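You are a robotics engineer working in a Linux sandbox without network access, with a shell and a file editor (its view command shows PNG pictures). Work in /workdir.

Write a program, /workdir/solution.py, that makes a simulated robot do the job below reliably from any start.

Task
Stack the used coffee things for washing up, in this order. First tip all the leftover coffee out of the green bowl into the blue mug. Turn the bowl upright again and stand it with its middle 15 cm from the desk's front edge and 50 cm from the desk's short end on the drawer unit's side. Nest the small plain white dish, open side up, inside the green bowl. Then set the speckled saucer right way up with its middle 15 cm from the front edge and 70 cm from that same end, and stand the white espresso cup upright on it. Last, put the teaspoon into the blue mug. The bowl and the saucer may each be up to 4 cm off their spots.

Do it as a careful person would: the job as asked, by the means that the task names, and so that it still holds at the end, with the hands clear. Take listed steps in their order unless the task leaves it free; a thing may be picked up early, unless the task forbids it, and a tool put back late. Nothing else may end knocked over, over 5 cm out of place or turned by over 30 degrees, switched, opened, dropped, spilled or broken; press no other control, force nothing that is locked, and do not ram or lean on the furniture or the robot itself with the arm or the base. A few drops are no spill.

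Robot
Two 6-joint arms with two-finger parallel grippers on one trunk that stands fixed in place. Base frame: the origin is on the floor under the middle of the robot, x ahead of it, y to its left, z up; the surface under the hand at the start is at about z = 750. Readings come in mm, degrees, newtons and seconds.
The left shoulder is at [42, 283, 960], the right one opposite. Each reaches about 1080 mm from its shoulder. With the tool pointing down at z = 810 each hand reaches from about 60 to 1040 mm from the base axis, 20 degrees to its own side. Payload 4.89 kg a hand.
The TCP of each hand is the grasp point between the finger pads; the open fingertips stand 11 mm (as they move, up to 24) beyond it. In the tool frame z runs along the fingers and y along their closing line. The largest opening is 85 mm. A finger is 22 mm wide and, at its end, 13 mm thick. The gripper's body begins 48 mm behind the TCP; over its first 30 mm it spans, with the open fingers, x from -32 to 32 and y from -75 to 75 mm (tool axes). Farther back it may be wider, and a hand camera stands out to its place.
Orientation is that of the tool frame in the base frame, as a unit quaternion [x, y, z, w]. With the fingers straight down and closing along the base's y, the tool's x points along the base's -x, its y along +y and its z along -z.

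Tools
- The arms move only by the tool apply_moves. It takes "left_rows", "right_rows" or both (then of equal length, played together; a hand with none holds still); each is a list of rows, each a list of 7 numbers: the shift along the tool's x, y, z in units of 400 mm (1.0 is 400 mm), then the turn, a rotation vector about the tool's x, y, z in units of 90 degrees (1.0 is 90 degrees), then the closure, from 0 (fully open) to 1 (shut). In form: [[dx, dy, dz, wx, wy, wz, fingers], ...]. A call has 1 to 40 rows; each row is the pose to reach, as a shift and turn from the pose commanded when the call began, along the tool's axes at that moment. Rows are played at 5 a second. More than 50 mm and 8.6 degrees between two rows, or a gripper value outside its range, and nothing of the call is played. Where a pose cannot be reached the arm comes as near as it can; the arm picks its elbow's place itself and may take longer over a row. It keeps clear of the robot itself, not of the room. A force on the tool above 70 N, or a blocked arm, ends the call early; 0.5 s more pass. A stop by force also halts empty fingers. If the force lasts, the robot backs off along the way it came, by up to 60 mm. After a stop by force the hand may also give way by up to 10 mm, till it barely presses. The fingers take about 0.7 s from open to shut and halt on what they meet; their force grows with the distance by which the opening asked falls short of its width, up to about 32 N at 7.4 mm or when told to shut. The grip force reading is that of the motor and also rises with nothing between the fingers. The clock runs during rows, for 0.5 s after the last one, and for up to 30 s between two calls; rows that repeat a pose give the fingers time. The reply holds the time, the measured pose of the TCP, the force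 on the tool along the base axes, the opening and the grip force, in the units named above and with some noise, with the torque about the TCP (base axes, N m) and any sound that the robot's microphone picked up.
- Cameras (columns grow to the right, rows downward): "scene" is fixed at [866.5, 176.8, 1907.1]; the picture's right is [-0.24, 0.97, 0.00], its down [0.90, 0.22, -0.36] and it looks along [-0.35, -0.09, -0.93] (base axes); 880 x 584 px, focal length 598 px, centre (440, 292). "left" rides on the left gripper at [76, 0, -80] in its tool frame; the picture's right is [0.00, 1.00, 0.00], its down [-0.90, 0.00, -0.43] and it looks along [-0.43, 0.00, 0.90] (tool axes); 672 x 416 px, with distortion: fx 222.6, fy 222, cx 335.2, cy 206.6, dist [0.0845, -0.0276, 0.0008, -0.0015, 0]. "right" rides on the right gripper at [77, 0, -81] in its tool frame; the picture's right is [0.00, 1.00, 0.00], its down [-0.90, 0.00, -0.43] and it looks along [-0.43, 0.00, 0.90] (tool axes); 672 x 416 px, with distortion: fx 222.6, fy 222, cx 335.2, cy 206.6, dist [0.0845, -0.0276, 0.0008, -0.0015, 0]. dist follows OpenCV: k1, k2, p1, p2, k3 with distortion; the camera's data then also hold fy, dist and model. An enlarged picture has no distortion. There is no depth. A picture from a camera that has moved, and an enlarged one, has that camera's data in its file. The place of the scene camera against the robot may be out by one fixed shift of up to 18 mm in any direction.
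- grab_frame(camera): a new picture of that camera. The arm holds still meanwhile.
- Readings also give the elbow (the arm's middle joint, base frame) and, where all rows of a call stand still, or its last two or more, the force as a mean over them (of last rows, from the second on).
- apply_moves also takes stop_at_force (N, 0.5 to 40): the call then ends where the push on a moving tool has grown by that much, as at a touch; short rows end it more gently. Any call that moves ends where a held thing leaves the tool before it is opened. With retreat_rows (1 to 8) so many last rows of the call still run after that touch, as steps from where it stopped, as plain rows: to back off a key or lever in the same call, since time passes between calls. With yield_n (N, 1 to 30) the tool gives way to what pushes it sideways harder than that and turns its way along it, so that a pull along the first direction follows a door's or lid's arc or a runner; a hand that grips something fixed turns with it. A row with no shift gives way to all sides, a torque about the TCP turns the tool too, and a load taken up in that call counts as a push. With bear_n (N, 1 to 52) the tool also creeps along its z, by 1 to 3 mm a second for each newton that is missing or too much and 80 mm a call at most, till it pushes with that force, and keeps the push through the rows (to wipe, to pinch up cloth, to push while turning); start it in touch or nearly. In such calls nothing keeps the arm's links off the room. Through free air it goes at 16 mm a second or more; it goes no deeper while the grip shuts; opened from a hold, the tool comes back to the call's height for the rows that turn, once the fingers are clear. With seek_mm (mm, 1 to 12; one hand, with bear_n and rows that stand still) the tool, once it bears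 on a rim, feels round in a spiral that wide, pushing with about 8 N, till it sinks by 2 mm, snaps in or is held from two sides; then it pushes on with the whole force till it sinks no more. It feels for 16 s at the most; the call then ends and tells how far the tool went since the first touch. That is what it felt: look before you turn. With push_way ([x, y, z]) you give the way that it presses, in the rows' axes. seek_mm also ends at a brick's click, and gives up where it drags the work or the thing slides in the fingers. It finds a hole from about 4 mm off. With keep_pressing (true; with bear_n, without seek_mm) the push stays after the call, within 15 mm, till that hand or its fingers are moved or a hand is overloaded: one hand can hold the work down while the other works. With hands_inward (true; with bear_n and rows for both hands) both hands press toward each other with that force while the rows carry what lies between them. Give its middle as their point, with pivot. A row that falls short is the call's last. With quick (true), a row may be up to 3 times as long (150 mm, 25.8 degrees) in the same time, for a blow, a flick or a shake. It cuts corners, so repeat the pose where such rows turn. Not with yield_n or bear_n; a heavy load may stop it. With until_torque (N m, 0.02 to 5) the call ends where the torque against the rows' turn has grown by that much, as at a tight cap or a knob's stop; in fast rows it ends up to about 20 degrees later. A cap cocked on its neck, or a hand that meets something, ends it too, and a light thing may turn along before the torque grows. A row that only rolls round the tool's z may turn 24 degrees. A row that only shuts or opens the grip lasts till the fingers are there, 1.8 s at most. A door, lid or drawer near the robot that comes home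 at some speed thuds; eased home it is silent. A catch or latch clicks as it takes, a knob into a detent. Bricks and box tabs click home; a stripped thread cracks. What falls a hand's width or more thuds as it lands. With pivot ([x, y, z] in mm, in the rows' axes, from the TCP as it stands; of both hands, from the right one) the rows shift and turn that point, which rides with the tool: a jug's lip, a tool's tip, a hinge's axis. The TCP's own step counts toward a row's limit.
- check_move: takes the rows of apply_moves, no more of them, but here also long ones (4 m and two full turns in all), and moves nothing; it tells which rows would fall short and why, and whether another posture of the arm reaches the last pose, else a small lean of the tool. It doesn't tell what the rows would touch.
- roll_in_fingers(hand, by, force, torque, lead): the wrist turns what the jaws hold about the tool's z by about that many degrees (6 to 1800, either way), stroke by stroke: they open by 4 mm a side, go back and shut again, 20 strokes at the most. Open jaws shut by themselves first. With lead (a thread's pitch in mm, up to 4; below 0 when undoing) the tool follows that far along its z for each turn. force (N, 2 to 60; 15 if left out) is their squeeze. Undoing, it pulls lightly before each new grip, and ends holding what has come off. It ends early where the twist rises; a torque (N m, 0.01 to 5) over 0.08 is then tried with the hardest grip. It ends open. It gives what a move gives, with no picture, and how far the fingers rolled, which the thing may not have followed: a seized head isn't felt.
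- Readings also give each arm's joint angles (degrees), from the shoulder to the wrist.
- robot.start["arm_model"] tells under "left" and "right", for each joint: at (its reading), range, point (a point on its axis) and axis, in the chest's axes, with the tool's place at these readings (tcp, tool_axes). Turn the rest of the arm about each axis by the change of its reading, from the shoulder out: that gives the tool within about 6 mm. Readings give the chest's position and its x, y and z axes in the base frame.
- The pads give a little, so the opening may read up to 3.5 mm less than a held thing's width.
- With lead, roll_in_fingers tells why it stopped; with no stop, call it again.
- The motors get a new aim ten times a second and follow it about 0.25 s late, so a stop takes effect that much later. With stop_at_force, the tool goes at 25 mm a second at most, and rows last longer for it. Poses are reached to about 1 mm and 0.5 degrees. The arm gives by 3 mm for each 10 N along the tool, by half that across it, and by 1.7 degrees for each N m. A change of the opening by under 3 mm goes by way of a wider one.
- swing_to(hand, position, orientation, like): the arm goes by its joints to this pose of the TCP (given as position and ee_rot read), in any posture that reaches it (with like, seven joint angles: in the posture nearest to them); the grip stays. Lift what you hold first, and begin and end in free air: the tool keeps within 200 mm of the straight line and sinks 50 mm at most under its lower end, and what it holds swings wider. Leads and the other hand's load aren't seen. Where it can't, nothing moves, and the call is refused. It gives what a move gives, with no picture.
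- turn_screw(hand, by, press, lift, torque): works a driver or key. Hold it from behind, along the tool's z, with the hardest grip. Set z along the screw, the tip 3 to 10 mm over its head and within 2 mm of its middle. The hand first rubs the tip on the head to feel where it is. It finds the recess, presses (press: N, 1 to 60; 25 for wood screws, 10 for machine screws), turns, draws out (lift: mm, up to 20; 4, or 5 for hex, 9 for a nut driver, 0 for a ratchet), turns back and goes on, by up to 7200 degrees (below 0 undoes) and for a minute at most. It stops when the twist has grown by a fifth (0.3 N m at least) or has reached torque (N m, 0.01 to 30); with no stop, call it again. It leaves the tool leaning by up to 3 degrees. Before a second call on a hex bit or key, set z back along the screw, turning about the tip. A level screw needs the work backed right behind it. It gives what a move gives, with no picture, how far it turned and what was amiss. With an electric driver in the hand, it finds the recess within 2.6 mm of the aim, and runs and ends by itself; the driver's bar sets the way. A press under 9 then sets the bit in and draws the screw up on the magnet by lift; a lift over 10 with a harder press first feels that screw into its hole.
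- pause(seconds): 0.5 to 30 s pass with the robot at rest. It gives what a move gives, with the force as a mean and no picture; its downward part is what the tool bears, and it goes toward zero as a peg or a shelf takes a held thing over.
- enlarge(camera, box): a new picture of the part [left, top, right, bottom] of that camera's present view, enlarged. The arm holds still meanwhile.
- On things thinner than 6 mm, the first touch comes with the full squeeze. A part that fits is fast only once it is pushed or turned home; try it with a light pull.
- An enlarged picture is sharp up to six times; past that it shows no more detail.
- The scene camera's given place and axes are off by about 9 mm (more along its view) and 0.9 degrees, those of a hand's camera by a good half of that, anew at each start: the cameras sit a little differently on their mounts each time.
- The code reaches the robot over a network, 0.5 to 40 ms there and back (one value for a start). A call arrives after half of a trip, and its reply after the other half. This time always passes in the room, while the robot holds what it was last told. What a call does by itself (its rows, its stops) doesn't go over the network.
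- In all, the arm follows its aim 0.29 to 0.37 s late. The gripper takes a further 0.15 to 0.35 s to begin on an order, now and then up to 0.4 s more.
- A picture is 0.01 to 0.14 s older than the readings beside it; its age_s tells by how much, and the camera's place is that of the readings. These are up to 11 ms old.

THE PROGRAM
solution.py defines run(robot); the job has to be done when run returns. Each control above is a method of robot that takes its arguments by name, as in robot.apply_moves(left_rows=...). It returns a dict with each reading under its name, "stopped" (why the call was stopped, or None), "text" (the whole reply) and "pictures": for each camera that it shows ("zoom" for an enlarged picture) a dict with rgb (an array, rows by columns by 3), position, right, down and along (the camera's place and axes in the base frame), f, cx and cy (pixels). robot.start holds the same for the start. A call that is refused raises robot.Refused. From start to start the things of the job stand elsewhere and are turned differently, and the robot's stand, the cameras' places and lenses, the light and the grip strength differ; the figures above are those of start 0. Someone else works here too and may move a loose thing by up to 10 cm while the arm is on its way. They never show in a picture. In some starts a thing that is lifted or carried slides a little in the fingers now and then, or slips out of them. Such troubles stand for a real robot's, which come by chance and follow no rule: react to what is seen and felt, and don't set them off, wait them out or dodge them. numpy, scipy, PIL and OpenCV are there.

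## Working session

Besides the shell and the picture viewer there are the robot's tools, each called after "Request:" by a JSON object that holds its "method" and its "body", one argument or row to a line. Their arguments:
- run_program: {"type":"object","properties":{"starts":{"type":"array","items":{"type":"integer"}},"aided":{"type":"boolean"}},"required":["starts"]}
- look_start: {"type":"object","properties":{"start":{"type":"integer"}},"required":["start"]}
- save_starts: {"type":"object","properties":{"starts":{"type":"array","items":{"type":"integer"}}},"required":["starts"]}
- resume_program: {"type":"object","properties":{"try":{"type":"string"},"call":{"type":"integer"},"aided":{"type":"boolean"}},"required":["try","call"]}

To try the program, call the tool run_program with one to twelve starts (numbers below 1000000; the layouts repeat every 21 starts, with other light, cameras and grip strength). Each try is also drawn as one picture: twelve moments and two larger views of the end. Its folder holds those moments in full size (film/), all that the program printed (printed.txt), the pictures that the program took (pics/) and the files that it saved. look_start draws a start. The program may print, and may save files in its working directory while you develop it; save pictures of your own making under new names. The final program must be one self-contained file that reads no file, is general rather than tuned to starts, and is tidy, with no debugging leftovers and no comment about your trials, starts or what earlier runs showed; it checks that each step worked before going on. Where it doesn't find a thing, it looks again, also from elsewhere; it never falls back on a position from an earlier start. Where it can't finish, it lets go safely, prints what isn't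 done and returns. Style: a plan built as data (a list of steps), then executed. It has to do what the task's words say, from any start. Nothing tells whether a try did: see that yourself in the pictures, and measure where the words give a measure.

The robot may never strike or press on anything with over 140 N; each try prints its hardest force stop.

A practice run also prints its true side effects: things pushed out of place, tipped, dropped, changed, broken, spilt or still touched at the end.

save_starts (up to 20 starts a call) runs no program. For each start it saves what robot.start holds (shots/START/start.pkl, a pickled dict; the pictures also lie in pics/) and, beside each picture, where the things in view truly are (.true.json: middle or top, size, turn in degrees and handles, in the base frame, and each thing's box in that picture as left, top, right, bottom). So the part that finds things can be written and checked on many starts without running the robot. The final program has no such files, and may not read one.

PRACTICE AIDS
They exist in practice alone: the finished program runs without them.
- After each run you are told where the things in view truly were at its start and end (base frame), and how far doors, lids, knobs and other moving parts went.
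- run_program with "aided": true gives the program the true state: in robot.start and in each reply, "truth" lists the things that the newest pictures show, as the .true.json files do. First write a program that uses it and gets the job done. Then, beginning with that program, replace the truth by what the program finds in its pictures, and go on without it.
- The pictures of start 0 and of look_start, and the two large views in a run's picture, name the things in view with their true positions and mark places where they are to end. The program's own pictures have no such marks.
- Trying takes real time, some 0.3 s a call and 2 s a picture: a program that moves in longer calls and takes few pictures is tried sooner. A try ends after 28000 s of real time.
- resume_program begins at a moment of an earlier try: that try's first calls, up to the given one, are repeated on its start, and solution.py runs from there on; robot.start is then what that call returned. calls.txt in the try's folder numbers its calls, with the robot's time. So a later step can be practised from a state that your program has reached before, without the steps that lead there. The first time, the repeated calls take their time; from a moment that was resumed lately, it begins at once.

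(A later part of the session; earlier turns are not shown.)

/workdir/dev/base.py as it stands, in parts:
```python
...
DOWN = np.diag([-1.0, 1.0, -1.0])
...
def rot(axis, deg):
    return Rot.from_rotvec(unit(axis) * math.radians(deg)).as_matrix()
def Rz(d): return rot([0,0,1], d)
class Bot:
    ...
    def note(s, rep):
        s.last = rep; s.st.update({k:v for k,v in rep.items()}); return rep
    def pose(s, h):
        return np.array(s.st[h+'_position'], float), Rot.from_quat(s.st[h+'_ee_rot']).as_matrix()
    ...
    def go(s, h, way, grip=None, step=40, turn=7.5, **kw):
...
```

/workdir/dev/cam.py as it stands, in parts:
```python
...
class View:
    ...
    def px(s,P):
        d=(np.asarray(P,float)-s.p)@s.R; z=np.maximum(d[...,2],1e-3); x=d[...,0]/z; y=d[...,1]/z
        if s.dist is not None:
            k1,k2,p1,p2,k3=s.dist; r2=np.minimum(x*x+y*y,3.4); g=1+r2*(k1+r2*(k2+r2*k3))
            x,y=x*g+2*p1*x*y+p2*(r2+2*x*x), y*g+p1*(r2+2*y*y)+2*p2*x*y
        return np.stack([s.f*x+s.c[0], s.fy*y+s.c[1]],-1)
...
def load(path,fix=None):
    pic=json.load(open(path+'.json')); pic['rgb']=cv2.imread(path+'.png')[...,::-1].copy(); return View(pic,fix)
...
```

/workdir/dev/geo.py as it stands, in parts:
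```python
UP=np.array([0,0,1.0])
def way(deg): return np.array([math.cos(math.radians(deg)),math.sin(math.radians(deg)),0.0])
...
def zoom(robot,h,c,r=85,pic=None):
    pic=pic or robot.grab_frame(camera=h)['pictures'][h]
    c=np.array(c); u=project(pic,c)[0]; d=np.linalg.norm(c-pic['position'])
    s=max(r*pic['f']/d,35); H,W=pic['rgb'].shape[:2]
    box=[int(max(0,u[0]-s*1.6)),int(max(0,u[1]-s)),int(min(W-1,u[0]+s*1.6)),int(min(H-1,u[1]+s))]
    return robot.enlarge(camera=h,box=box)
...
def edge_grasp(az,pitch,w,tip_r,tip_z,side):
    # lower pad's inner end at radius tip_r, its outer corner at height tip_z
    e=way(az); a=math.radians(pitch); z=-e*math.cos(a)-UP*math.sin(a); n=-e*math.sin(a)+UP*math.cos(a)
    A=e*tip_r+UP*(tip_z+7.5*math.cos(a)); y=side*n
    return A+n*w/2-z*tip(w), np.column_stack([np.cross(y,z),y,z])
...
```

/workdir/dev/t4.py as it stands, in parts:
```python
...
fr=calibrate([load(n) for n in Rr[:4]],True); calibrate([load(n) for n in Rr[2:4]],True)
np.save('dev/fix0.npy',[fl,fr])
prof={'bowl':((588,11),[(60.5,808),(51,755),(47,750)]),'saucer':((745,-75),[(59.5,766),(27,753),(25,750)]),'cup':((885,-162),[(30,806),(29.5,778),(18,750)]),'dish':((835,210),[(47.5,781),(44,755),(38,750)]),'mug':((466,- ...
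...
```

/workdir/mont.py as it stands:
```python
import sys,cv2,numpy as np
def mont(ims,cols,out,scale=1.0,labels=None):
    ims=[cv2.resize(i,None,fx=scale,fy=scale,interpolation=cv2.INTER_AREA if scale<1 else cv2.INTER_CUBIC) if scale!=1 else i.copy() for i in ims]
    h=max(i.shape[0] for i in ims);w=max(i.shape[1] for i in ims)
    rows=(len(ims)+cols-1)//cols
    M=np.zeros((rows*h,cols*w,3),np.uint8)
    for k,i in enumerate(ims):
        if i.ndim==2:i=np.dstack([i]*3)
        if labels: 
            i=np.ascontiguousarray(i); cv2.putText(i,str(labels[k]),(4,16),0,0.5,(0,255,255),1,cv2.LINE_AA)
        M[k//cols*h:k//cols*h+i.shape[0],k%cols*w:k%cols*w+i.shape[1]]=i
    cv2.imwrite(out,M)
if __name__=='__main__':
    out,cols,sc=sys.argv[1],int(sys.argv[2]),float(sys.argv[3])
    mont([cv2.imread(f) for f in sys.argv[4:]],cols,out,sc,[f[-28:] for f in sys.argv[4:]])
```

View /workdir/v/a.png

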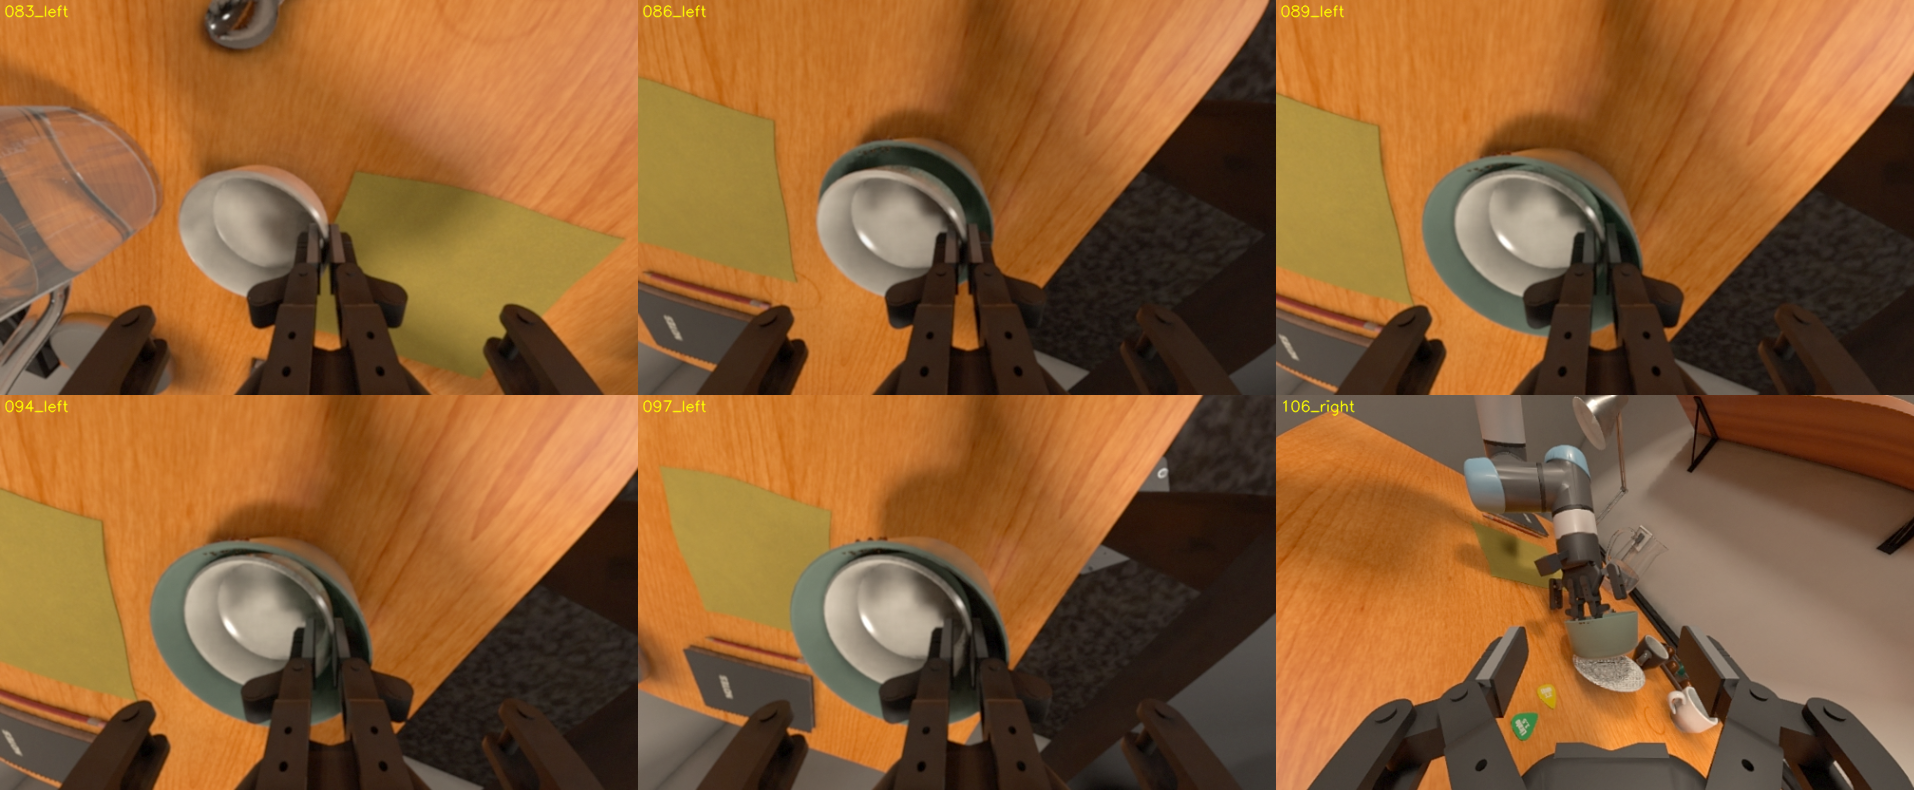

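```bash
cd /workdir; cat > dev/t7.py <<'E'
import sys; sys.path.insert(0,'dev'); sys.path.insert(0,'.')
from cam import *
from mont import mont
fl,fr=np.load('dev/fix0.npy')
Ct=np.array([[0,1,0],[-.9027,0,-.4303],[-.4303,0,.9027]]).T
ims=[]
for path,fix,off in(('runs/003_start0/pics/005_zoom',fl,[76,0,-80]),('runs/005_start0/pics/005_right',fr,[77,0,-81]),('runs/005_start0/pics/068_right',fr,[77,0,-81])):
    v=load(path,fix); Rt=v.R0@Ct.T; t=v.p0-Rt@off
    Y,Z=np.meshgrid(np.arange(-80,0,.125),np.arange(30,-70,-.125))
    uv=v.px(np.dstack([np.full_like(Y,11),Y,Z])@Rt.T+t).astype(np.float32)
    im=cv2.remap(v.rgb[...,::-1],uv[...,0],uv[...,1],cv2.INTER_CUBIC); im=(255*(im/255.)**0.5).astype(np.uint8)
    for k in range(0,800,80):
        im[k,::3]=(0,255,0); cv2.putText(im,str(30-k//8),(2,k+12),0,.4,(0,255,0))
        if k<640: im[::3,k]=(0,255,0); cv2.putText(im,str(-80+k//8),(k+2,790),0,.4,(0,255,0))
    ims.append(im)
mont(ims,3,'v/a.png',0.9)
E
python3 dev/t7.py
```

```text
(no output)
```

View /workdir/v/a.png

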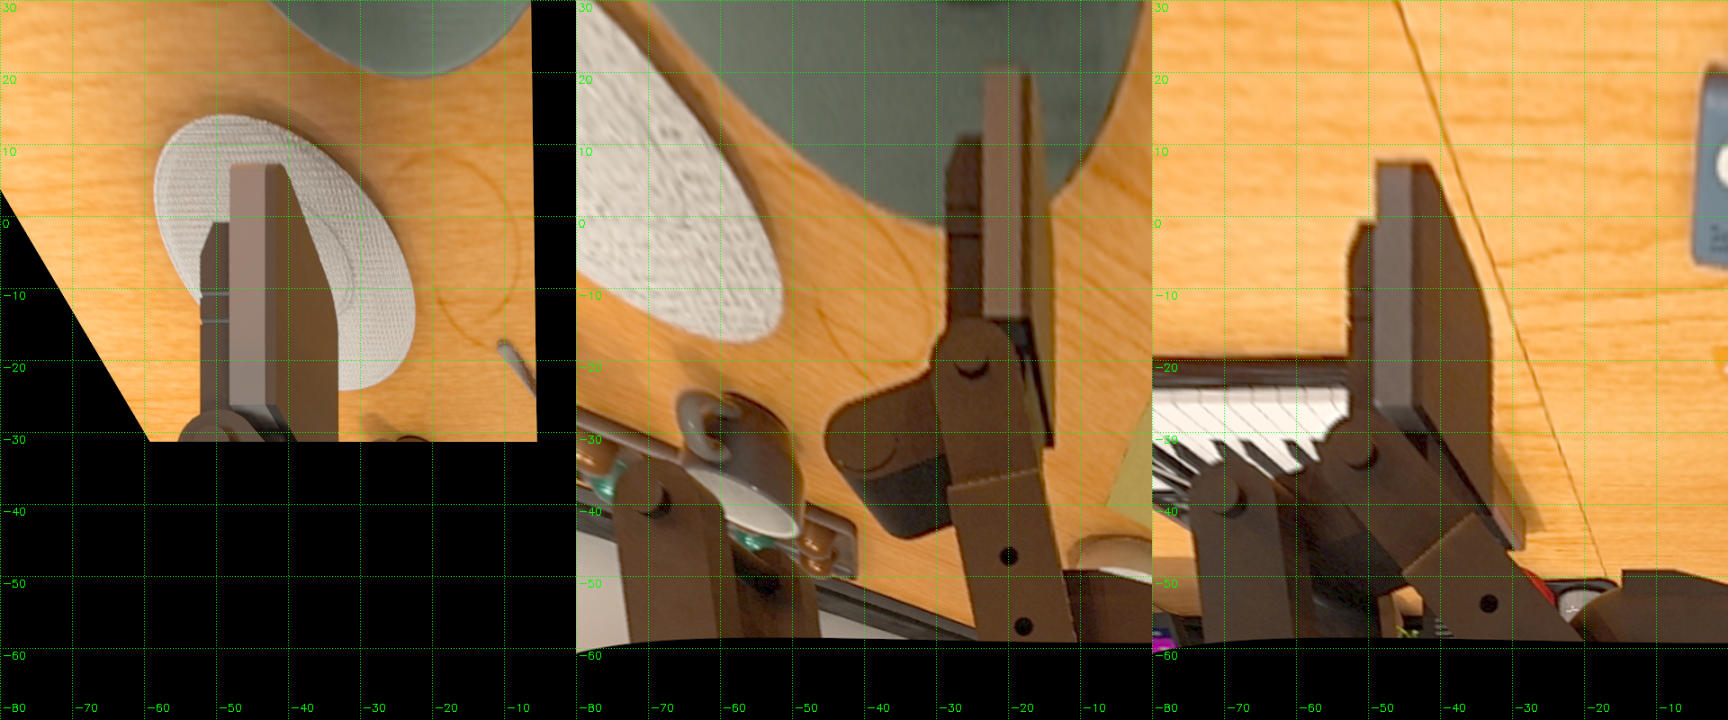

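```bash
cd /workdir; cat > dev/e6.py <<'E'
def run(robot):
    b=Bot(robot)
    def truth(h,name,z=None):
        r=robot.grab_frame(camera=h) if z is None else zoom(robot,h,*z)
        print('    ',[(t['name'],t['centre'],t['yaw'],t['tilt'],t['foot_top_z']) for t in r['truth'] if name in t['name'] and 'tilt' in t])
    def weigh(tag):
        b.note(robot.pause(seconds=1.0)); st=b.st; print(tag,st['t'],st[h+'_position'],'F',st[h+'_wrist_force'],'T',st[h+'_ft_torque'],'w',st[h+'_width'],st[h+'_finger_force'])
    def grip(w): b.go(h,[b.pose(h)],grip=1-w/85)
    h='left'; c=np.array([745,-75,750.]); A=40; W=40; az=95
    g,R=edge_grasp(az,A,W,68,1,-1)
    b.go(h,[(c+g+UP*150,R),(c+g+UP*12,R)],grip=1-W/85)
    b.go(h,[(c+g-UP*8,R)],step=3,stop_at_force=3); weigh('touch'); dz=(b.pose(h)[0]-c-g)[2]+1; print('outer corner model height at touch',dz); truth(h,'saucer')
    g,R=edge_grasp(az,A,W,68,dz+1.5,-1); b.go(h,[(c+g,R)])
    g,R=edge_grasp(az,A,W,49,dz+1.5,-1); b.go(h,[(c+g,R)],step=4); weigh('in'); truth(h,'saucer')
    grip(25); truth(h,'saucer'); grip(14); truth(h,'saucer')
    grip(0); weigh('shut'); truth(h,'saucer')
    b.go(h,[(c+g+UP*40,R)],step=5); weigh('lift'); truth(h,'saucer')
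    c2=np.array([450,-50,750.]); g2,R2=edge_grasp(0,A,W,49,dz+1.5,-1)
    b.go(h,[(c+g+UP*110,R),(c2+g2+UP*110,R2),(c2+g2+UP*35,R2)],step=25); truth(h,'saucer')
    b.go(h,[(c2+g2+UP*1,R2)],step=4,stop_at_force=3); weigh('down'); print(b.pose(h)[0]-c2-g2); truth(h,'saucer')
    grip(14); truth(h,'saucer'); b.go(h,[(c2+g2+UP*1,R2)],step=3); grip(W); truth(h,'saucer')
    b.go(h,[(c2+g2+UP*1+way(0)*25,R2)],step=4); b.go(h,[(c2+g2+UP*130+way(0)*30,R2)]); truth(h,'saucer')
    # spoon
    b.go(h,[([650,50,980],DOWN)],grip=1-25/85)
    s=way(37); c=np.array([845,69,750.])-s*25; lean=30
    y=np.cross(UP,s); z=-UP*math.cos(math.radians(lean))+s*math.sin(math.radians(lean)); R=np.column_stack([np.cross(y,z),y,z]); print(R)
    R=R@Rz(180) if False else R
    p=c+UP*7-z*23.5
    b.go(h,[(p-z*90,R)]); truth(h,'spoon'); b.go(h,[(p+UP*10,R)])
    b.go(h,[(p-UP*8,R)],step=3,stop_at_force=3); weigh('touch'); print(b.pose(h)[0]-p)
    b.go(h,[(b.pose(h)[0]+UP*1.5,R)]); grip(0); weigh('shut'); truth(h,'spoon')
    b.go(h,[(p+UP*30,R)],step=8); weigh('lift'); truth(h,'spoon')
    b.go(h,[(p+UP*120,R),([650,50,950],R)]); truth(h,'spoon')
    b.go(h,[([650,50,950],rot(y,70)@R)]); truth(h,'spoon'); weigh('up')
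E
cat dev/base.py dev/geo.py dev/e6.py > solution.py
```

```text
(no output)
```

Request:
{"method": "run_program", "body": {
  "starts": [0],
  "aided": true
}}

```text
start 0: the program ran to its end; ended at 60 s after 49 calls; force stops 0; side effects: teaspoon is still touched; picture: runs/009_start0/film.png
truly, at the start (base frame, mm): slop bowl middle [588.0, 11.0, 779.0], turned 116.0 degrees; mug middle [451.0, -274.0, 797.0], turned -145.0 degrees; side desk top top [500.0, 100.0, 750.0], turned -90.0 degrees; sugar dish middle [835.0, 210.0, 765.0], turned -90.0 degrees; saucer middle [745.0, -75.0, 758.0], turned -90.0 degrees; espresso cup middle [876.0, -156.0, 778.0], turned 146.0 degrees; teaspoon middle [845.0, 69.0, 757.0], turned 37.0 degrees; tuner power button middle [597.0, -252.0, 770.0], slid to -0.0 (shut 0.0, open 2.0); chromatic tuner middle [615.0, -220.0, 758.0], turned -96.0 degrees; pick middle [601.0, -115.0, 751.0], turned 112.0 degrees
truly, at the end (base frame, mm): slop bowl middle [601.0, 31.0, 779.0], turned 124.0 degrees; mug middle [451.0, -274.0, 797.0], turned -145.0 degrees; side desk top top [500.0, 100.0, 750.0], turned -90.0 degrees; sugar dish middle [835.0, 210.0, 765.0], turned -90.0 degrees; saucer middle [441.0, -51.0, 758.0], turned 173.0 degrees; espresso cup middle [876.0, -156.0, 778.0], turned 146.0 degrees; teaspoon middle [646.0, 45.0, 909.0], turned 35.0 degrees; pick middle [635.0, -92.0, 751.0], turned 9.0 degrees; pick middle [601.0, -115.0, 751.0], turned 112.0 degrees; cleaning cloth middle [678.0, 243.0, 751.0]; espresso cup middle [865.0, -50.0, 778.0], turned -160.0 degrees; pick middle [696.0, -204.0, 750.0], turned 147.0 degrees; chromatic tuner middle [615.0, -220.0, 758.0],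 turned -96.0 degrees; tuner power button middle [597.0, -252.0, 770.0], slid to -0.0 (shut 0.0, open 2.0); pick middle [709.0, -246.0, 750.0], turned -36.0 degrees; dark roast coffee capsule middle [978.0, -22.0, 767.0], turned -90.0 degrees
truly, parts that move: tuner power button slides from 0 (shut) to 2 (open) mm: -0 at the start, -0 to -0 on the way, -0 at the end
ed; the commanded pose now lies on the row's line, as far along as the tool got
touch 7.0 [739.0, -2.7, 787.2] F [-0.5, -0.2, -0.1] T [-0.04, 0.0, 0.0] w 39.9 0.0
outer corner model height at touch 1.5467114851198716
     [('saucer', [745.0, -75.0, 758.0], -90.0, 0, [750.0, 766.0])]
in 11.1 [739.4, -21.4, 789.4] F [-0.3, 0.2, -0.1] T [0.01, -0.01, 0.02] w 40.3 0.2
     [('saucer', [745.0, -77.0, 758.0], -90.0, 0, [750.0, 766.0])]
     [('saucer', [745.0, -82.0, 760.0], -90.0, 4, [748.0, 771.0])]
     [('saucer', [745.0, -85.0, 761.0], -91.0, 6, [746.0, 775.0])]
shut 16.5 [739.4, -21.2, 790.2] F [-0.6, 0.3, 0.8] T [-0.22, 0.0, 0.01] w 2.4 26.2
     [('saucer', [745.0, -88.0, 762.0], -91.0, 10, [744.0, 781.0])]
lift 20.3 [741.3, -22.2, 827.4] F [0.5, -0.7, -0.4] T [0.07, -0.01, -0.02] w 1.3 25.9
     [('saucer', [747.0, -85.0, 790.0], -91.0, 21, [759.0, 821.0])]
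     [('saucer', [440.0, -49.0, 786.0], 174.0, 21, [755.0, 817.0])]
STOPPED stopped in row 9 (left hand): the force on the tool changed by as much as was asked; the commanded pose now lies on the row's line, as far along as the tool got
down 28.7 [503.5, -50.7, 798.5] F [1.1, -1.1, 0.1] T [-0.02, -0.02, -0.01] w 1.3 25.7
[-0.02843651 -0.7         9.8       ]
     [('saucer', [438.0, -50.0, 765.0], 174.0, 16, [739.0, 791.0])]
     [('saucer', [439.0, -50.0, 763.0], 174.0, 12, [741.0, 784.0])]
     [('saucer', [441.0, -51.0, 758.0], 173.0, 0, [750.0, 766.0])]
     [('saucer', [441.0, -51.0, 758.0], 173.0, 0, [750.0, 766.0])]
[[-0.69163864 -0.60181502  0.39931776]
 [-0.5211871   0.79863551  0.30090751]
 [-0.5         0.         -0.8660254 ]]
     [('teaspoon', [845.0, 69.0, 757.0], 37.0, 0, [750.0, 764.0])]
STOPPED stopped in row 7 (left hand): the force on the tool changed by as much as was asked; the commanded pose now lies on the row's line, as far along as the tool got
touch 47.1 [815.9, 46.8, 776.2] F [-0.4, 0.2, 0.3] T [0.0, -0.03, 0.0] w 24.7 0.0
[ 0.24985499 -0.0832979  -1.15159699]
shut 50.8 [815.8, 46.7, 777.3] F [0.1, -0.6, -0.9] T [-0.03, -0.04, 0.01] w 7.9 32.1
     [('teaspoon', [845.0, 69.0, 757.0], 37.0, 1, [750.0, 765.0])]
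lift 53.8 [815.6, 46.9, 807.1] F [0.9, -0.1, -0.4] T [-0.03, 0.02, -0.03] w 7.9 31.6
     [('teaspoon', [845.0, 69.0, 787.0], 36.0, 1, [780.0, 795.0])]
     [('teaspoon', [679.0, 73.0, 930.0], 37.0, 1, [923.0, 938.0])]
     [('teaspoon', [647.0, 46.0, 910.0], 35.0, 70, [842.0, 978.0])]
up 60.4 [651.3, 49.2, 950.7] F [-0.4, -0.5, 0.3] T [-0.02, 0.03, -0.04] w 7.9 32.3
```

```bash
cd /workdir; d=$(ls -d runs/* | tail -1); head -12 $d/printed.txt | cut -c1-150;  python3 mont.py v/a.png 4 0.7 $(ls $d/pics/*left.png | tail -16)
```

```text
STOPPED stopped in row 6 (left hand): the force on the tool changed by as much as was asked; the commanded pose now lies on the row's line, as far alo
touch 7.0 [739.0, -2.7, 787.2] F [-0.5, -0.2, -0.1] T [-0.04, 0.0, 0.0] w 39.9 0.0
outer corner model height at touch 1.5467114851198716
     [('saucer', [745.0, -75.0, 758.0], -90.0, 0, [750.0, 766.0])]
in 11.1 [739.4, -21.4, 789.4] F [-0.3, 0.2, -0.1] T [0.01, -0.01, 0.02] w 40.3 0.2
     [('saucer', [745.0, -77.0, 758.0], -90.0, 0, [750.0, 766.0])]
     [('saucer', [745.0, -82.0, 760.0], -90.0, 4, [748.0, 771.0])]
     [('saucer', [745.0, -85.0, 761.0], -91.0, 6, [746.0, 775.0])]
shut 16.5 [739.4, -21.2, 790.2] F [-0.6, 0.3, 0.8] T [-0.22, 0.0, 0.01] w 2.4 26.2
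     [('saucer', [745.0, -88.0, 762.0], -91.0, 10, [744.0, 781.0])]
lift 20.3 [741.3, -22.2, 827.4] F [0.5, -0.7, -0.4] T [0.07, -0.01, -0.02] w 1.3 25.9
     [('saucer', [747.0, -85.0, 790.0], -91.0, 21, [759.0, 821.0])]
```

View /workdir/v/a.png

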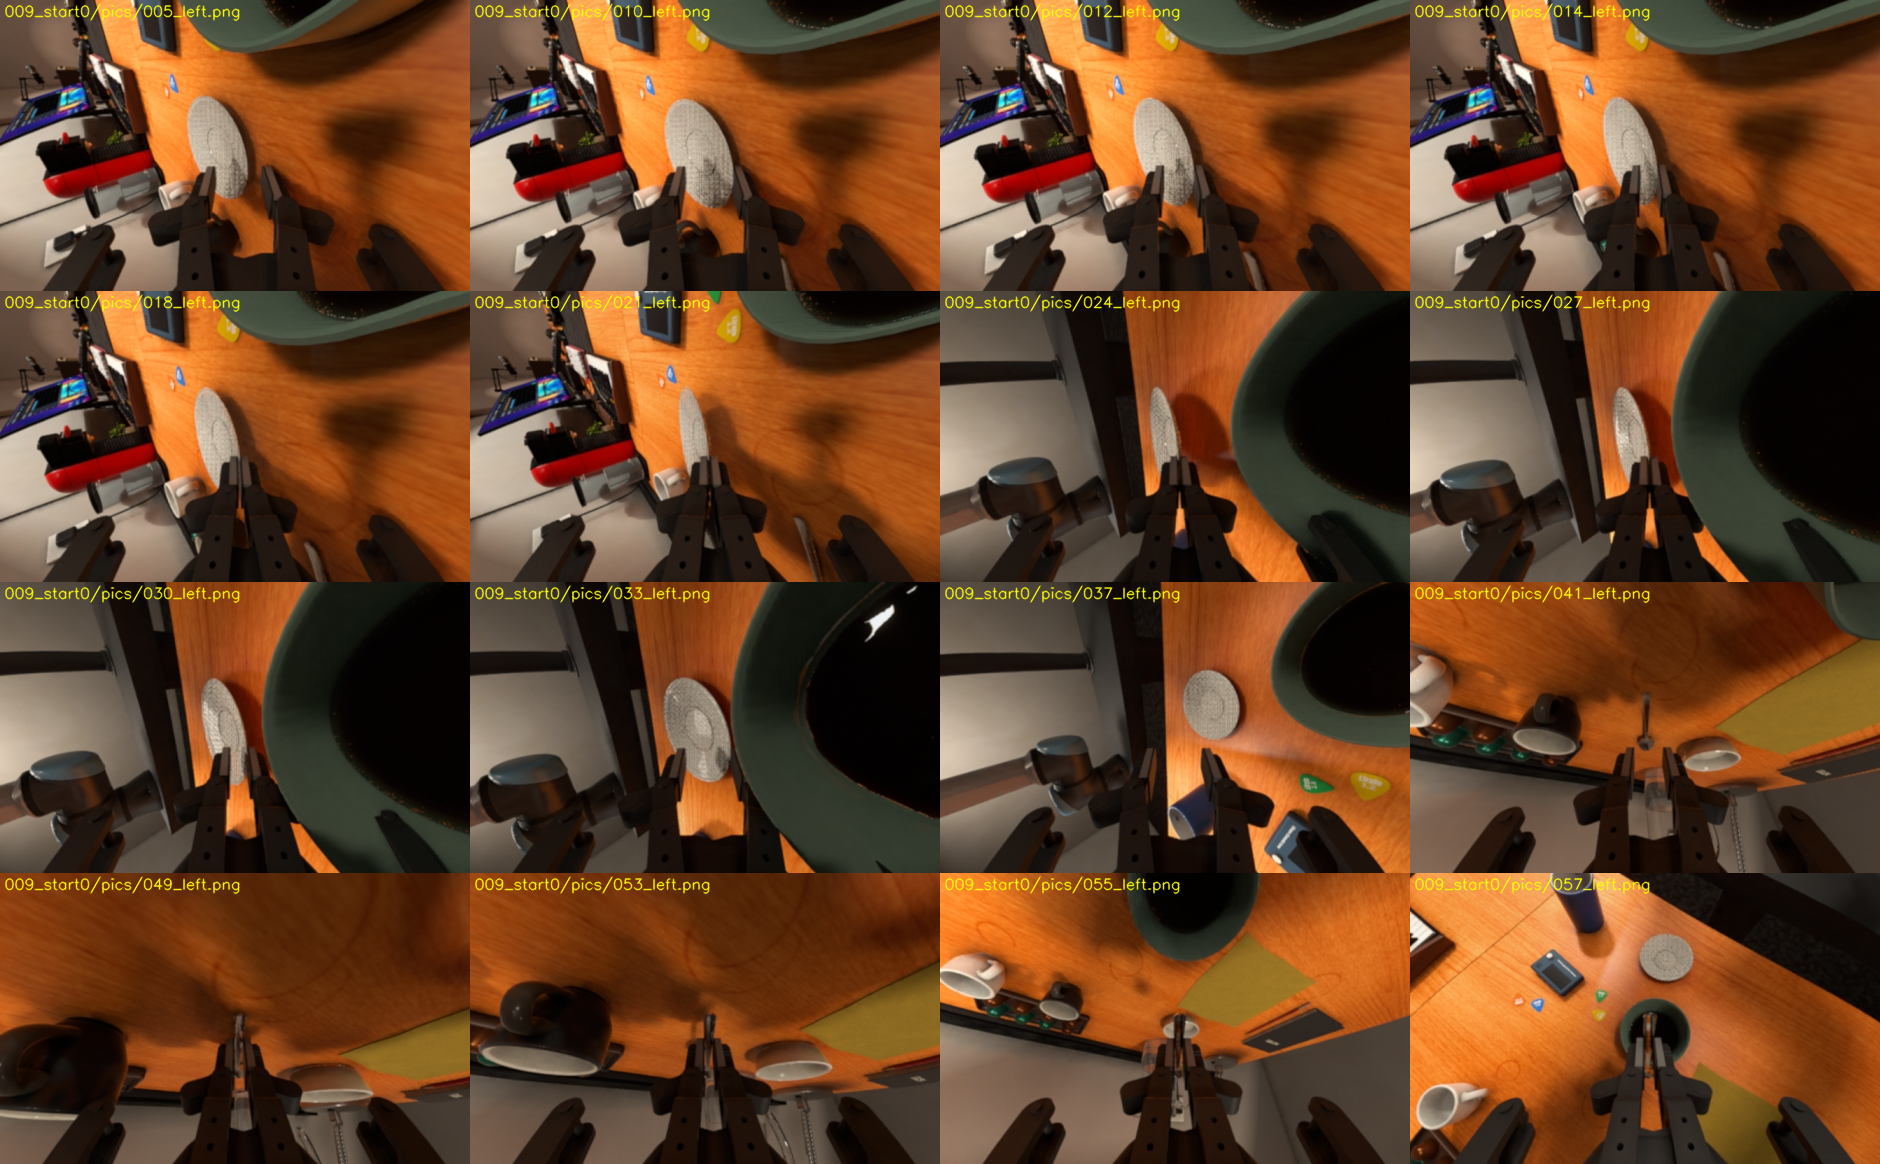

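```bash
cd /workdir; python3 - <<'E'
import cv2,numpy as np,json
from mont import mont
ims=[];lab=[];st=[]
for s in range(40):
    for c in('left','right','scene'):
        im=cv2.imread(f'shots/{s}/pics/000_{c}.png'); f=im[...,::-1].astype(float)
        m=(f[...,0]>90)&(f[...,0]>1.25*f[...,1])&(f[...,1]>1.2*f[...,2])
        w=np.median(f[m],0); g=cv2.cvtColor(im,cv2.COLOR_BGR2GRAY).astype(np.float32)
        st.append((s,c,*w,np.log(w[2]/w[0]),np.log(w[1]/w[0]),cv2.Laplacian(g,-1)[m].std(),(f[m][:,0]>250).mean()))
A=np.array([x[2:] for x in st]); 
for c in range(3): print(np.percentile(A[c::3],[0,10,50,90,100],axis=0).round(2))
H=[x for x in st if x[1]!='scene']
pick=[min(H,key=lambda x:x[2]),max(H,key=lambda x:x[8]),min(H,key=lambda x:x[5]),max(H,key=lambda x:x[5]),min(H,key=lambda x:x[7]),max(H,key=lambda x:x[7])]
mont([cv2.imread(f'shots/{p[0]}/pics/000_{p[1]}.png') for p in pick],3,'v/a.png',0.95,[p[:2] for p in pick])
E
```

```text
[[ 1.620e+02  8.100e+01  2.600e+01 -1.950e+00 -7.800e-01  5.870e+00
   0.000e+00]
 [ 1.747e+02  8.490e+01  2.690e+01 -1.890e+00 -7.300e-01  6.710e+00
   0.000e+00]
 [ 1.970e+02  9.750e+01  3.300e+01 -1.810e+00 -7.000e-01  1.024e+01
   8.000e-02]
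 [ 2.236e+02  1.152e+02  3.910e+01 -1.690e+00 -6.500e-01  1.567e+01
   2.400e-01]
 [ 2.350e+02  1.270e+02  5.000e+01 -1.530e+00 -6.200e-01  1.767e+01
   2.900e-01]]
[[ 1.640e+02  8.400e+01  3.000e+01 -1.760e+00 -7.300e-01  5.410e+00
   0.000e+00]
 [ 1.809e+02  9.380e+01  3.300e+01 -1.710e+00 -6.700e-01  7.060e+00
   0.000e+00]
 [ 2.015e+02  1.065e+02  4.000e+01 -1.640e+00 -6.400e-01  1.201e+01
   1.300e-01]
 [ 2.358e+02  1.282e+02  5.010e+01 -1.500e+00 -5.900e-01  1.706e+01
   3.900e-01]
 [ 2.520e+02  1.430e+02  5.700e+01 -1.430e+00 -5.600e-01  1.903e+01
   5.600e-01]]
[[ 1.460e+02  7.900e+01  2.600e+01 -1.860e+00 -7.400e-01  1.604e+01
   0.000e+00]
 [ 1.670e+02  8.590e+01  3.090e+01 -1.740e+00 -7.000e-01  1.742e+01
   0.000e+00]
 [ 1.905e+02  9.700e+01  3.850e+01 -1.600e+00 -6.600e-01  3.004e+01
   7.000e-02]
 [ 2.361e+02  1.192e+02  4.900e+01 -1.470e+00 -6.100e-01  4.251e+01
   3.100e-01]
 [ 2.440e+02  1.320e+02  5.600e+01 -1.410e+00 -5.900e-01  5.027e+01
   3.700e-01]]
```

View /workdir/v/a.png

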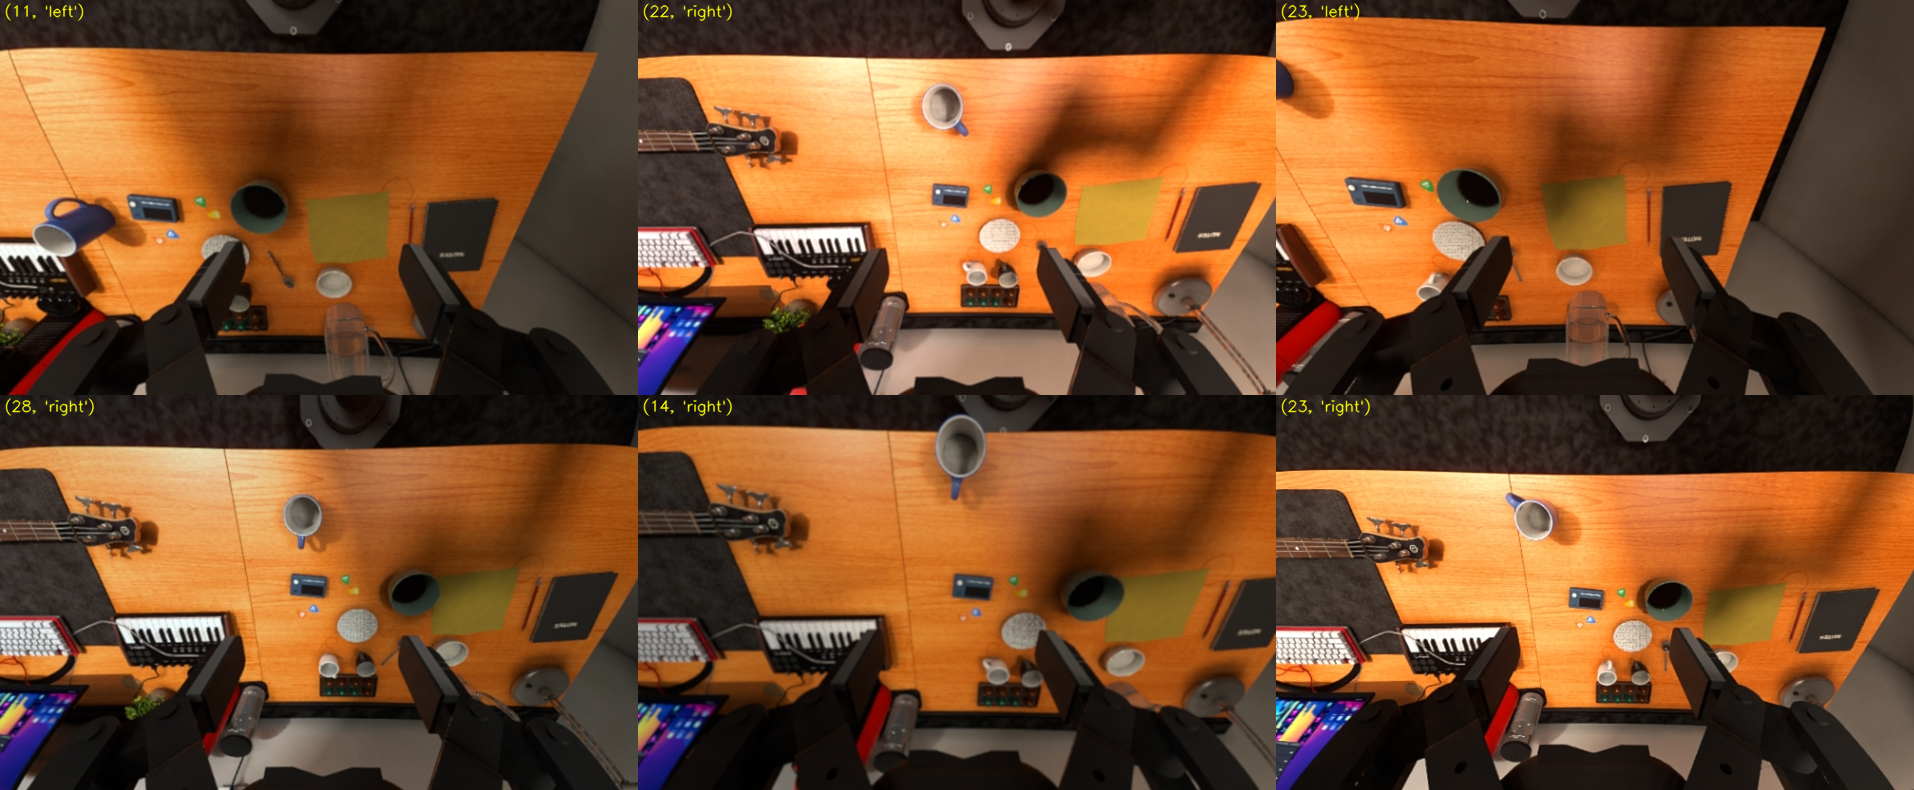

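```bash
cd /workdir; mkdir -p parts; cat > parts/p1_base.py <<'E'
"""Stack the used coffee things for washing up.

The job is the list PLAN at the end of this file; run() works through it.
Lengths are in mm and angles in degrees, in the robot's base frame.  A pose is a
4 x 4 matrix; a thing's pose has its origin under its middle and z up its axis.
"""
import itertools
import math
from dataclasses import dataclass

import cv2
import numpy as np
from scipy.optimize import least_squares
from scipy.spatial.transform import Rotation, Slerp

DESK_Z = 750.0
FULL_OPENING = 85.0
X, Y, UP = np.eye(3)


class Trouble(Exception):
    """Something was not as it should be; the step is taken up again."""


# ---------------------------------------------------------------- geometry

def unit(v):
    v = np.asarray(v, float)
    return v / np.linalg.norm(v, axis=-1, keepdims=True)


def heading(degrees):
    a = np.radians(degrees)
    return np.stack([np.cos(a), np.sin(a), np.zeros_like(a)], -1)


def bearing(v):
    return math.degrees(math.atan2(v[1], v[0]))


def wrapped(degrees):
    return (degrees + 180.0) % 360.0 - 180.0


def apart(a, b):
    """Level distance between two points."""
    return math.hypot(a[0] - b[0], a[1] - b[1])


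def at(point):
    pose = np.eye(4)
    pose[:3, 3] = point
    return pose


def turn(axis, degrees):
    pose = np.eye(4)
    pose[:3, :3] = Rotation.from_rotvec(np.asarray(axis, float) * math.radians(degrees)).as_matrix()
    return pose


def frame(origin, y, z):
    pose = at(origin)
    pose[:3, :3] = np.column_stack([np.cross(y, z), y, z])
    return pose


def placed(pose, points):
    return np.asarray(points, float) @ pose[:3, :3].T + pose[:3, 3]


def inverse(pose):
    return np.linalg.inv(pose)


def angle_between(a, b):
    """Angle of the turn from pose(s) a to pose(s) b."""
    trace = np.sum(a[..., :3, :3] * b[..., :3, :3], axis=(-1, -2))
    return np.degrees(np.arccos(np.clip((trace - 1) / 2, -1, 1)))


def tilt_of(pose):
    return math.degrees(math.acos(np.clip(pose[2, 2], -1, 1)))


def blend(poses, knots, where):
    """Poses between the given ones, which stand at the rising values `knots`."""
    poses = np.asarray(poses)
    out = np.tile(np.eye(4), (len(where), 1, 1))
    out[:, :3, :3] = Slerp(knots, Rotation.from_matrix(poses[:, :3, :3]))(where).as_matrix()
    for i in range(3):
        out[:, i, 3] = np.interp(where, knots, poses[:, i, 3])
    return out


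def line(a, b):
    """Closely spaced poses on the straight way from a to b."""
    count = max(np.linalg.norm(b[:3, 3] - a[:3, 3]) / 15, angle_between(a, b) / 4)
    return blend([a, b], [0, 1], np.linspace(0, 1, int(count) + 2))


E
cat > parts/p3_arm.py <<'E'
# ---------------------------------------------------------------- the arms

def fingertip(opening):
    """How far the fingertips stand beyond the TCP; they swing forward as they shut."""
    return math.sqrt(57.5 ** 2 - (opening / 2 - 5.7) ** 2) - 33.0


def finger_balls(opening):
    """Balls (x, y, z, radius) round the fingers and their links, in the tool frame."""
    half, tip = opening / 2, fingertip(opening)
    one_side = np.array([[0, half + 4, tip - 8, 10], [0, half + 6, tip - 26, 11],
                         [0, half + 18, tip - 52, 12], [0, 67, -42, 11], [0, 58, -70, 20]])
    return np.vstack([one_side, one_side * [1, -1, 1, 1]])


HAND_BALLS = np.array([[0, 0, -80, 34], [0, 0, -110, 42], [0, 0, -155, 42], [0, 0, -205, 44],
                       [0, 0, -260, 48], [80, 0, -92, 28], [50, 0, -118, 22]], float)


def carried(poses, balls):
    """Balls given in the tool frame, in the base frame for each of the poses."""
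    centres = balls[:, :3] @ poses[:, :3, :3].transpose(0, 2, 1) + poses[:, None, :3, 3]
    return np.concatenate([centres, np.broadcast_to(balls[:, 3:], (len(poses), len(balls), 1))], -1)


class Arm:
    """Closed-form kinematics of one arm, elbow up, with sizes from the robot's own model."""

    JOINTS = [0, 1, 3, 4, 5, 6]

    def __init__(self, start, side):
        model = start['arm_model'][side]
        chest = at(start['chest position'])
        point = placed(chest, model['point'])[self.JOINTS]
        axis = unit(np.array(model['axis'])[self.JOINTS])
        tool = frame(placed(chest, model['tcp']), *unit(model['tool_axes'])[1:])
        across = axis[1]
        wrist = point[5] + axis[5] * ((point[4] - point[5]) @ axis[5])
        self.shoulder = np.array([point[0, 0], point[0, 1], point[1, 2]])
        self.offsets = (np.array([point[1], point[2], wrist]) - self.shoulder) @ across
        self.upper, self.fore = np.linalg.norm(np.cross(point[2:4] - point[1:3], across), axis=1)
        self.link = np.linalg.norm(wrist - point[4])
        self.hand = np.linalg.norm(tool[:3, 3] - wrist)
        self.sign = np.sign([axis[0] @ UP, 1, axis[2] @ across, axis[3] @ across,
                             axis[4] @ (wrist - point[4]), axis[5] @ tool[:3, 2]])
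        self.range = np.array(model['range'])[self.JOINTS]
        self.zero = np.array(model['at'])[self.JOINTS] - self.sign * self._angles(tool[None])[0]

    def _angles(self, poses):
        z = poses[:, :3, 2]
        wrist = poses[:, :3, 3] - self.hand * z - self.shoulder
        with np.errstate(invalid='ignore', divide='ignore'):
            swing = (np.arctan2(wrist[:, 1], wrist[:, 0])
                     - np.arcsin(self.offsets[2] / np.hypot(wrist[:, 0], wrist[:, 1])))
            out = heading(np.degrees(swing))
            across = np.cross(UP, out)
            link = unit(np.cross(z, across))
            end = wrist - self.link * link
            far, high = np.sum(end * out, 1), end[:, 2]
            bend = np.arccos((far ** 2 + high ** 2 - self.upper ** 2 - self.fore ** 2)
                             / (2 * self.upper * self.fore))
            lift = np.arctan2(-high, far) - np.arctan2(self.fore * np.sin(bend),
                                                       self.upper + self.fore * np.cos(bend))
            pitch = np.arctan2(-link[:, 2], np.sum(link * out, 1)) - lift - bend
            yaw = -np.arccos(np.sum(z * across, 1))
            x = poses[:, :3, 0]
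            roll = np.arctan2(np.sum(x * np.cross(z, link), 1), np.sum(x * link, 1))
        return np.degrees(np.column_stack([swing, lift, bend, pitch, yaw, roll]))

    def joints(self, poses):
        """Joint readings for each pose; NaN where it is out of reach."""
        middle = self.range.mean(1)
        return middle + wrapped(self.zero + self.sign * self._angles(poses) - middle)

    def _skeleton(self, joints):
        angles = (joints - self.zero) * self.sign
        out = heading(angles[:, 0])
        slopes = np.radians(np.cumsum(angles[:, 1:4], 1)).T[:, :, None]
        upper, fore, link = out * np.cos(slopes) - UP * np.sin(slopes)
        elbow = self.shoulder + self.upper * upper
        return np.radians(angles), np.cross(UP, out), elbow, elbow + self.fore * fore, link

    def poses(self, joints):
        angles, across, _, end, link = self._skeleton(joints)
        yaw, roll = angles[:, 4:5], angles[:, 5:6]
        z = across * np.cos(yaw) + np.cross(link, across) * np.sin(yaw)
        x = link * np.cos(roll) + np.cross(z, link) * np.sin(roll)
        origin = end + self.offsets[2] * across + self.link * link + self.hand * z
        out = np.tile(np.eye(4), (len(joints), 1, 1))
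        out[:, :3] = np.stack([x, np.cross(z, x), z, origin], -1)
        return out

    def balls(self, joints):
        """Balls round the links between shoulder and wrist."""
        _, across, elbow, end, link = self._skeleton(joints)
        inner, outer, wrist = (offset * across for offset in self.offsets)
        parts = [(self.shoulder + inner + t * (elbow - self.shoulder), 62) for t in (0.5, 0.75, 1)]
        parts += [(elbow + outer, 66)]
        parts += [(elbow + outer + t * (end - elbow), 48) for t in (0.2, 0.4, 0.6, 0.8)]
        parts += [(end + t * wrist, 48) for t in (-0.1, 0.45)]
        parts += [(end + wrist + t * link, 48) for t in (-20, 45)]
        return np.stack([np.column_stack([p, np.full(len(p), r)]) for p, r in parts], 1)

    def ease(self, joints):
        """Degrees left before a joint's stop, a stretched elbow or a straight wrist."""
        stops = np.minimum(joints - self.range[:, 0], self.range[:, 1] - joints).min(1)
        straight = np.minimum(np.abs(joints[:, 4]), 180 - np.abs(joints[:, 4])) - 12
        return np.nan_to_num(np.minimum.reduce([stops, straight, joints[:, 2] - 12]), nan=-99.0)


class Obstacles:
    """What an arm has to keep clear of: posts (x, y, radius, top), boxes and balls."""

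    def __init__(self, posts, boxes, balls):
        self.posts, self.boxes, self.balls = posts, boxes, balls

    def gap(self, balls):
        """The least gap for each row of balls."""
        p, radius = balls[:, :, None, :3].astype(np.float32), balls[:, :, 3]
        gaps = [np.linalg.norm(p - self.balls[:, :3], axis=-1) - self.balls[:, 3],
                np.linalg.norm(p - np.clip(p, self.boxes[:, 0], self.boxes[:, 1]), axis=-1)]
        aside = np.hypot(p[..., 0] - self.posts[:, 0], p[..., 1] - self.posts[:, 1]) - self.posts[:, 2]
        above = p[..., 2] - self.posts[:, 3]
        gaps.append(np.hypot(np.maximum(aside, 0), np.maximum(above, 0))
                    + np.minimum(np.maximum(aside, above), 0))
        return np.nan_to_num((np.concatenate(gaps, -1).min(-1) - radius).min(-1), nan=-99.0)


E
cat > dev/t8.py <<'E'
import pickle
for f in('p1_base','p3_arm'): exec(open(f'parts/{f}.py').read())
st=pickle.load(open('shots/0/start.pkl','rb'))
D=np.diag([-1.,1,-1,1])
a=Arm(st,'right'); T=at([640,-200,815])@turn(UP,45)@turn(Y,-45)@D
q=a.joints(T[None]); print(q.round(1),'exp -4.4 35.6 126.8 195.4 57.5 -39.6'); print(np.abs(a.poses(q)[0]-T).max()); print(a.balls(q).round())
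a=Arm(st,'left'); T=at([745,70,790])@turn(UP,-90)@turn(Y,-50)@D
q=a.joints(T[None]); print(q.round(1),'exp 2.5, 50.4, 87.2, 140.4, 40.1, -86.2'); print(np.abs(a.poses(q)[0]-T).max())
print(a.__dict__)
E
python3 dev/t8.py
```

```text
[[ -4.4  35.6 126.8 195.4  57.5 -39.6]] exp -4.4 35.6 126.8 195.4 57.5 -39.6
2.2737367544323206e-13
[[[ 194. -292. 1133.   62.]
  [ 256. -297. 1219.   62.]
  [ 317. -301. 1305.   62.]
  [ 307. -432. 1305.   66.]
  [ 331. -434. 1231.   48.]
  [ 355. -436. 1156.   48.]
  [ 378. -438. 1081.   48.]
  [ 402. -439. 1006.   48.]
  [ 424. -462.  932.   48.]
  [ 430. -388.  932.   48.]
  [ 419. -313.  921.   48.]
  [ 473. -317.  956.   48.]]]
[[  2.6  50.5  87.2 140.7  40.1 -86. ]] exp 2.5, 50.4, 87.2, 140.4, 40.1, -86.2
1.1368683772161603e-13
{'shoulder': array([ 60. , 420.1, 959.8]), 'offsets': array([-138.02670031,   -7.01765847, -133.98962384]), 'upper': np.float64(425.03781120553674), 'fore': np.float64(392.03030494662033), 'link': np.float64(100.01829895145646), 'hand': np.float64(242.0913484131687), 'sign': array([-1.,  1.,  1., -1.,  1., -1.]), 'range': array([[-170.,  170.],
       [ -95.,  112.],
       [   2.,  164.],
       [ -66.,  273.],
       [-170.,  170.],
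       [-175.,  175.]]), 'zero': array([ 6.49156483e-03,  9.00038638e+01, -7.17306667e-03,  9.00016433e+01,
        1.80006413e+02,  1.79997951e+02])}
```

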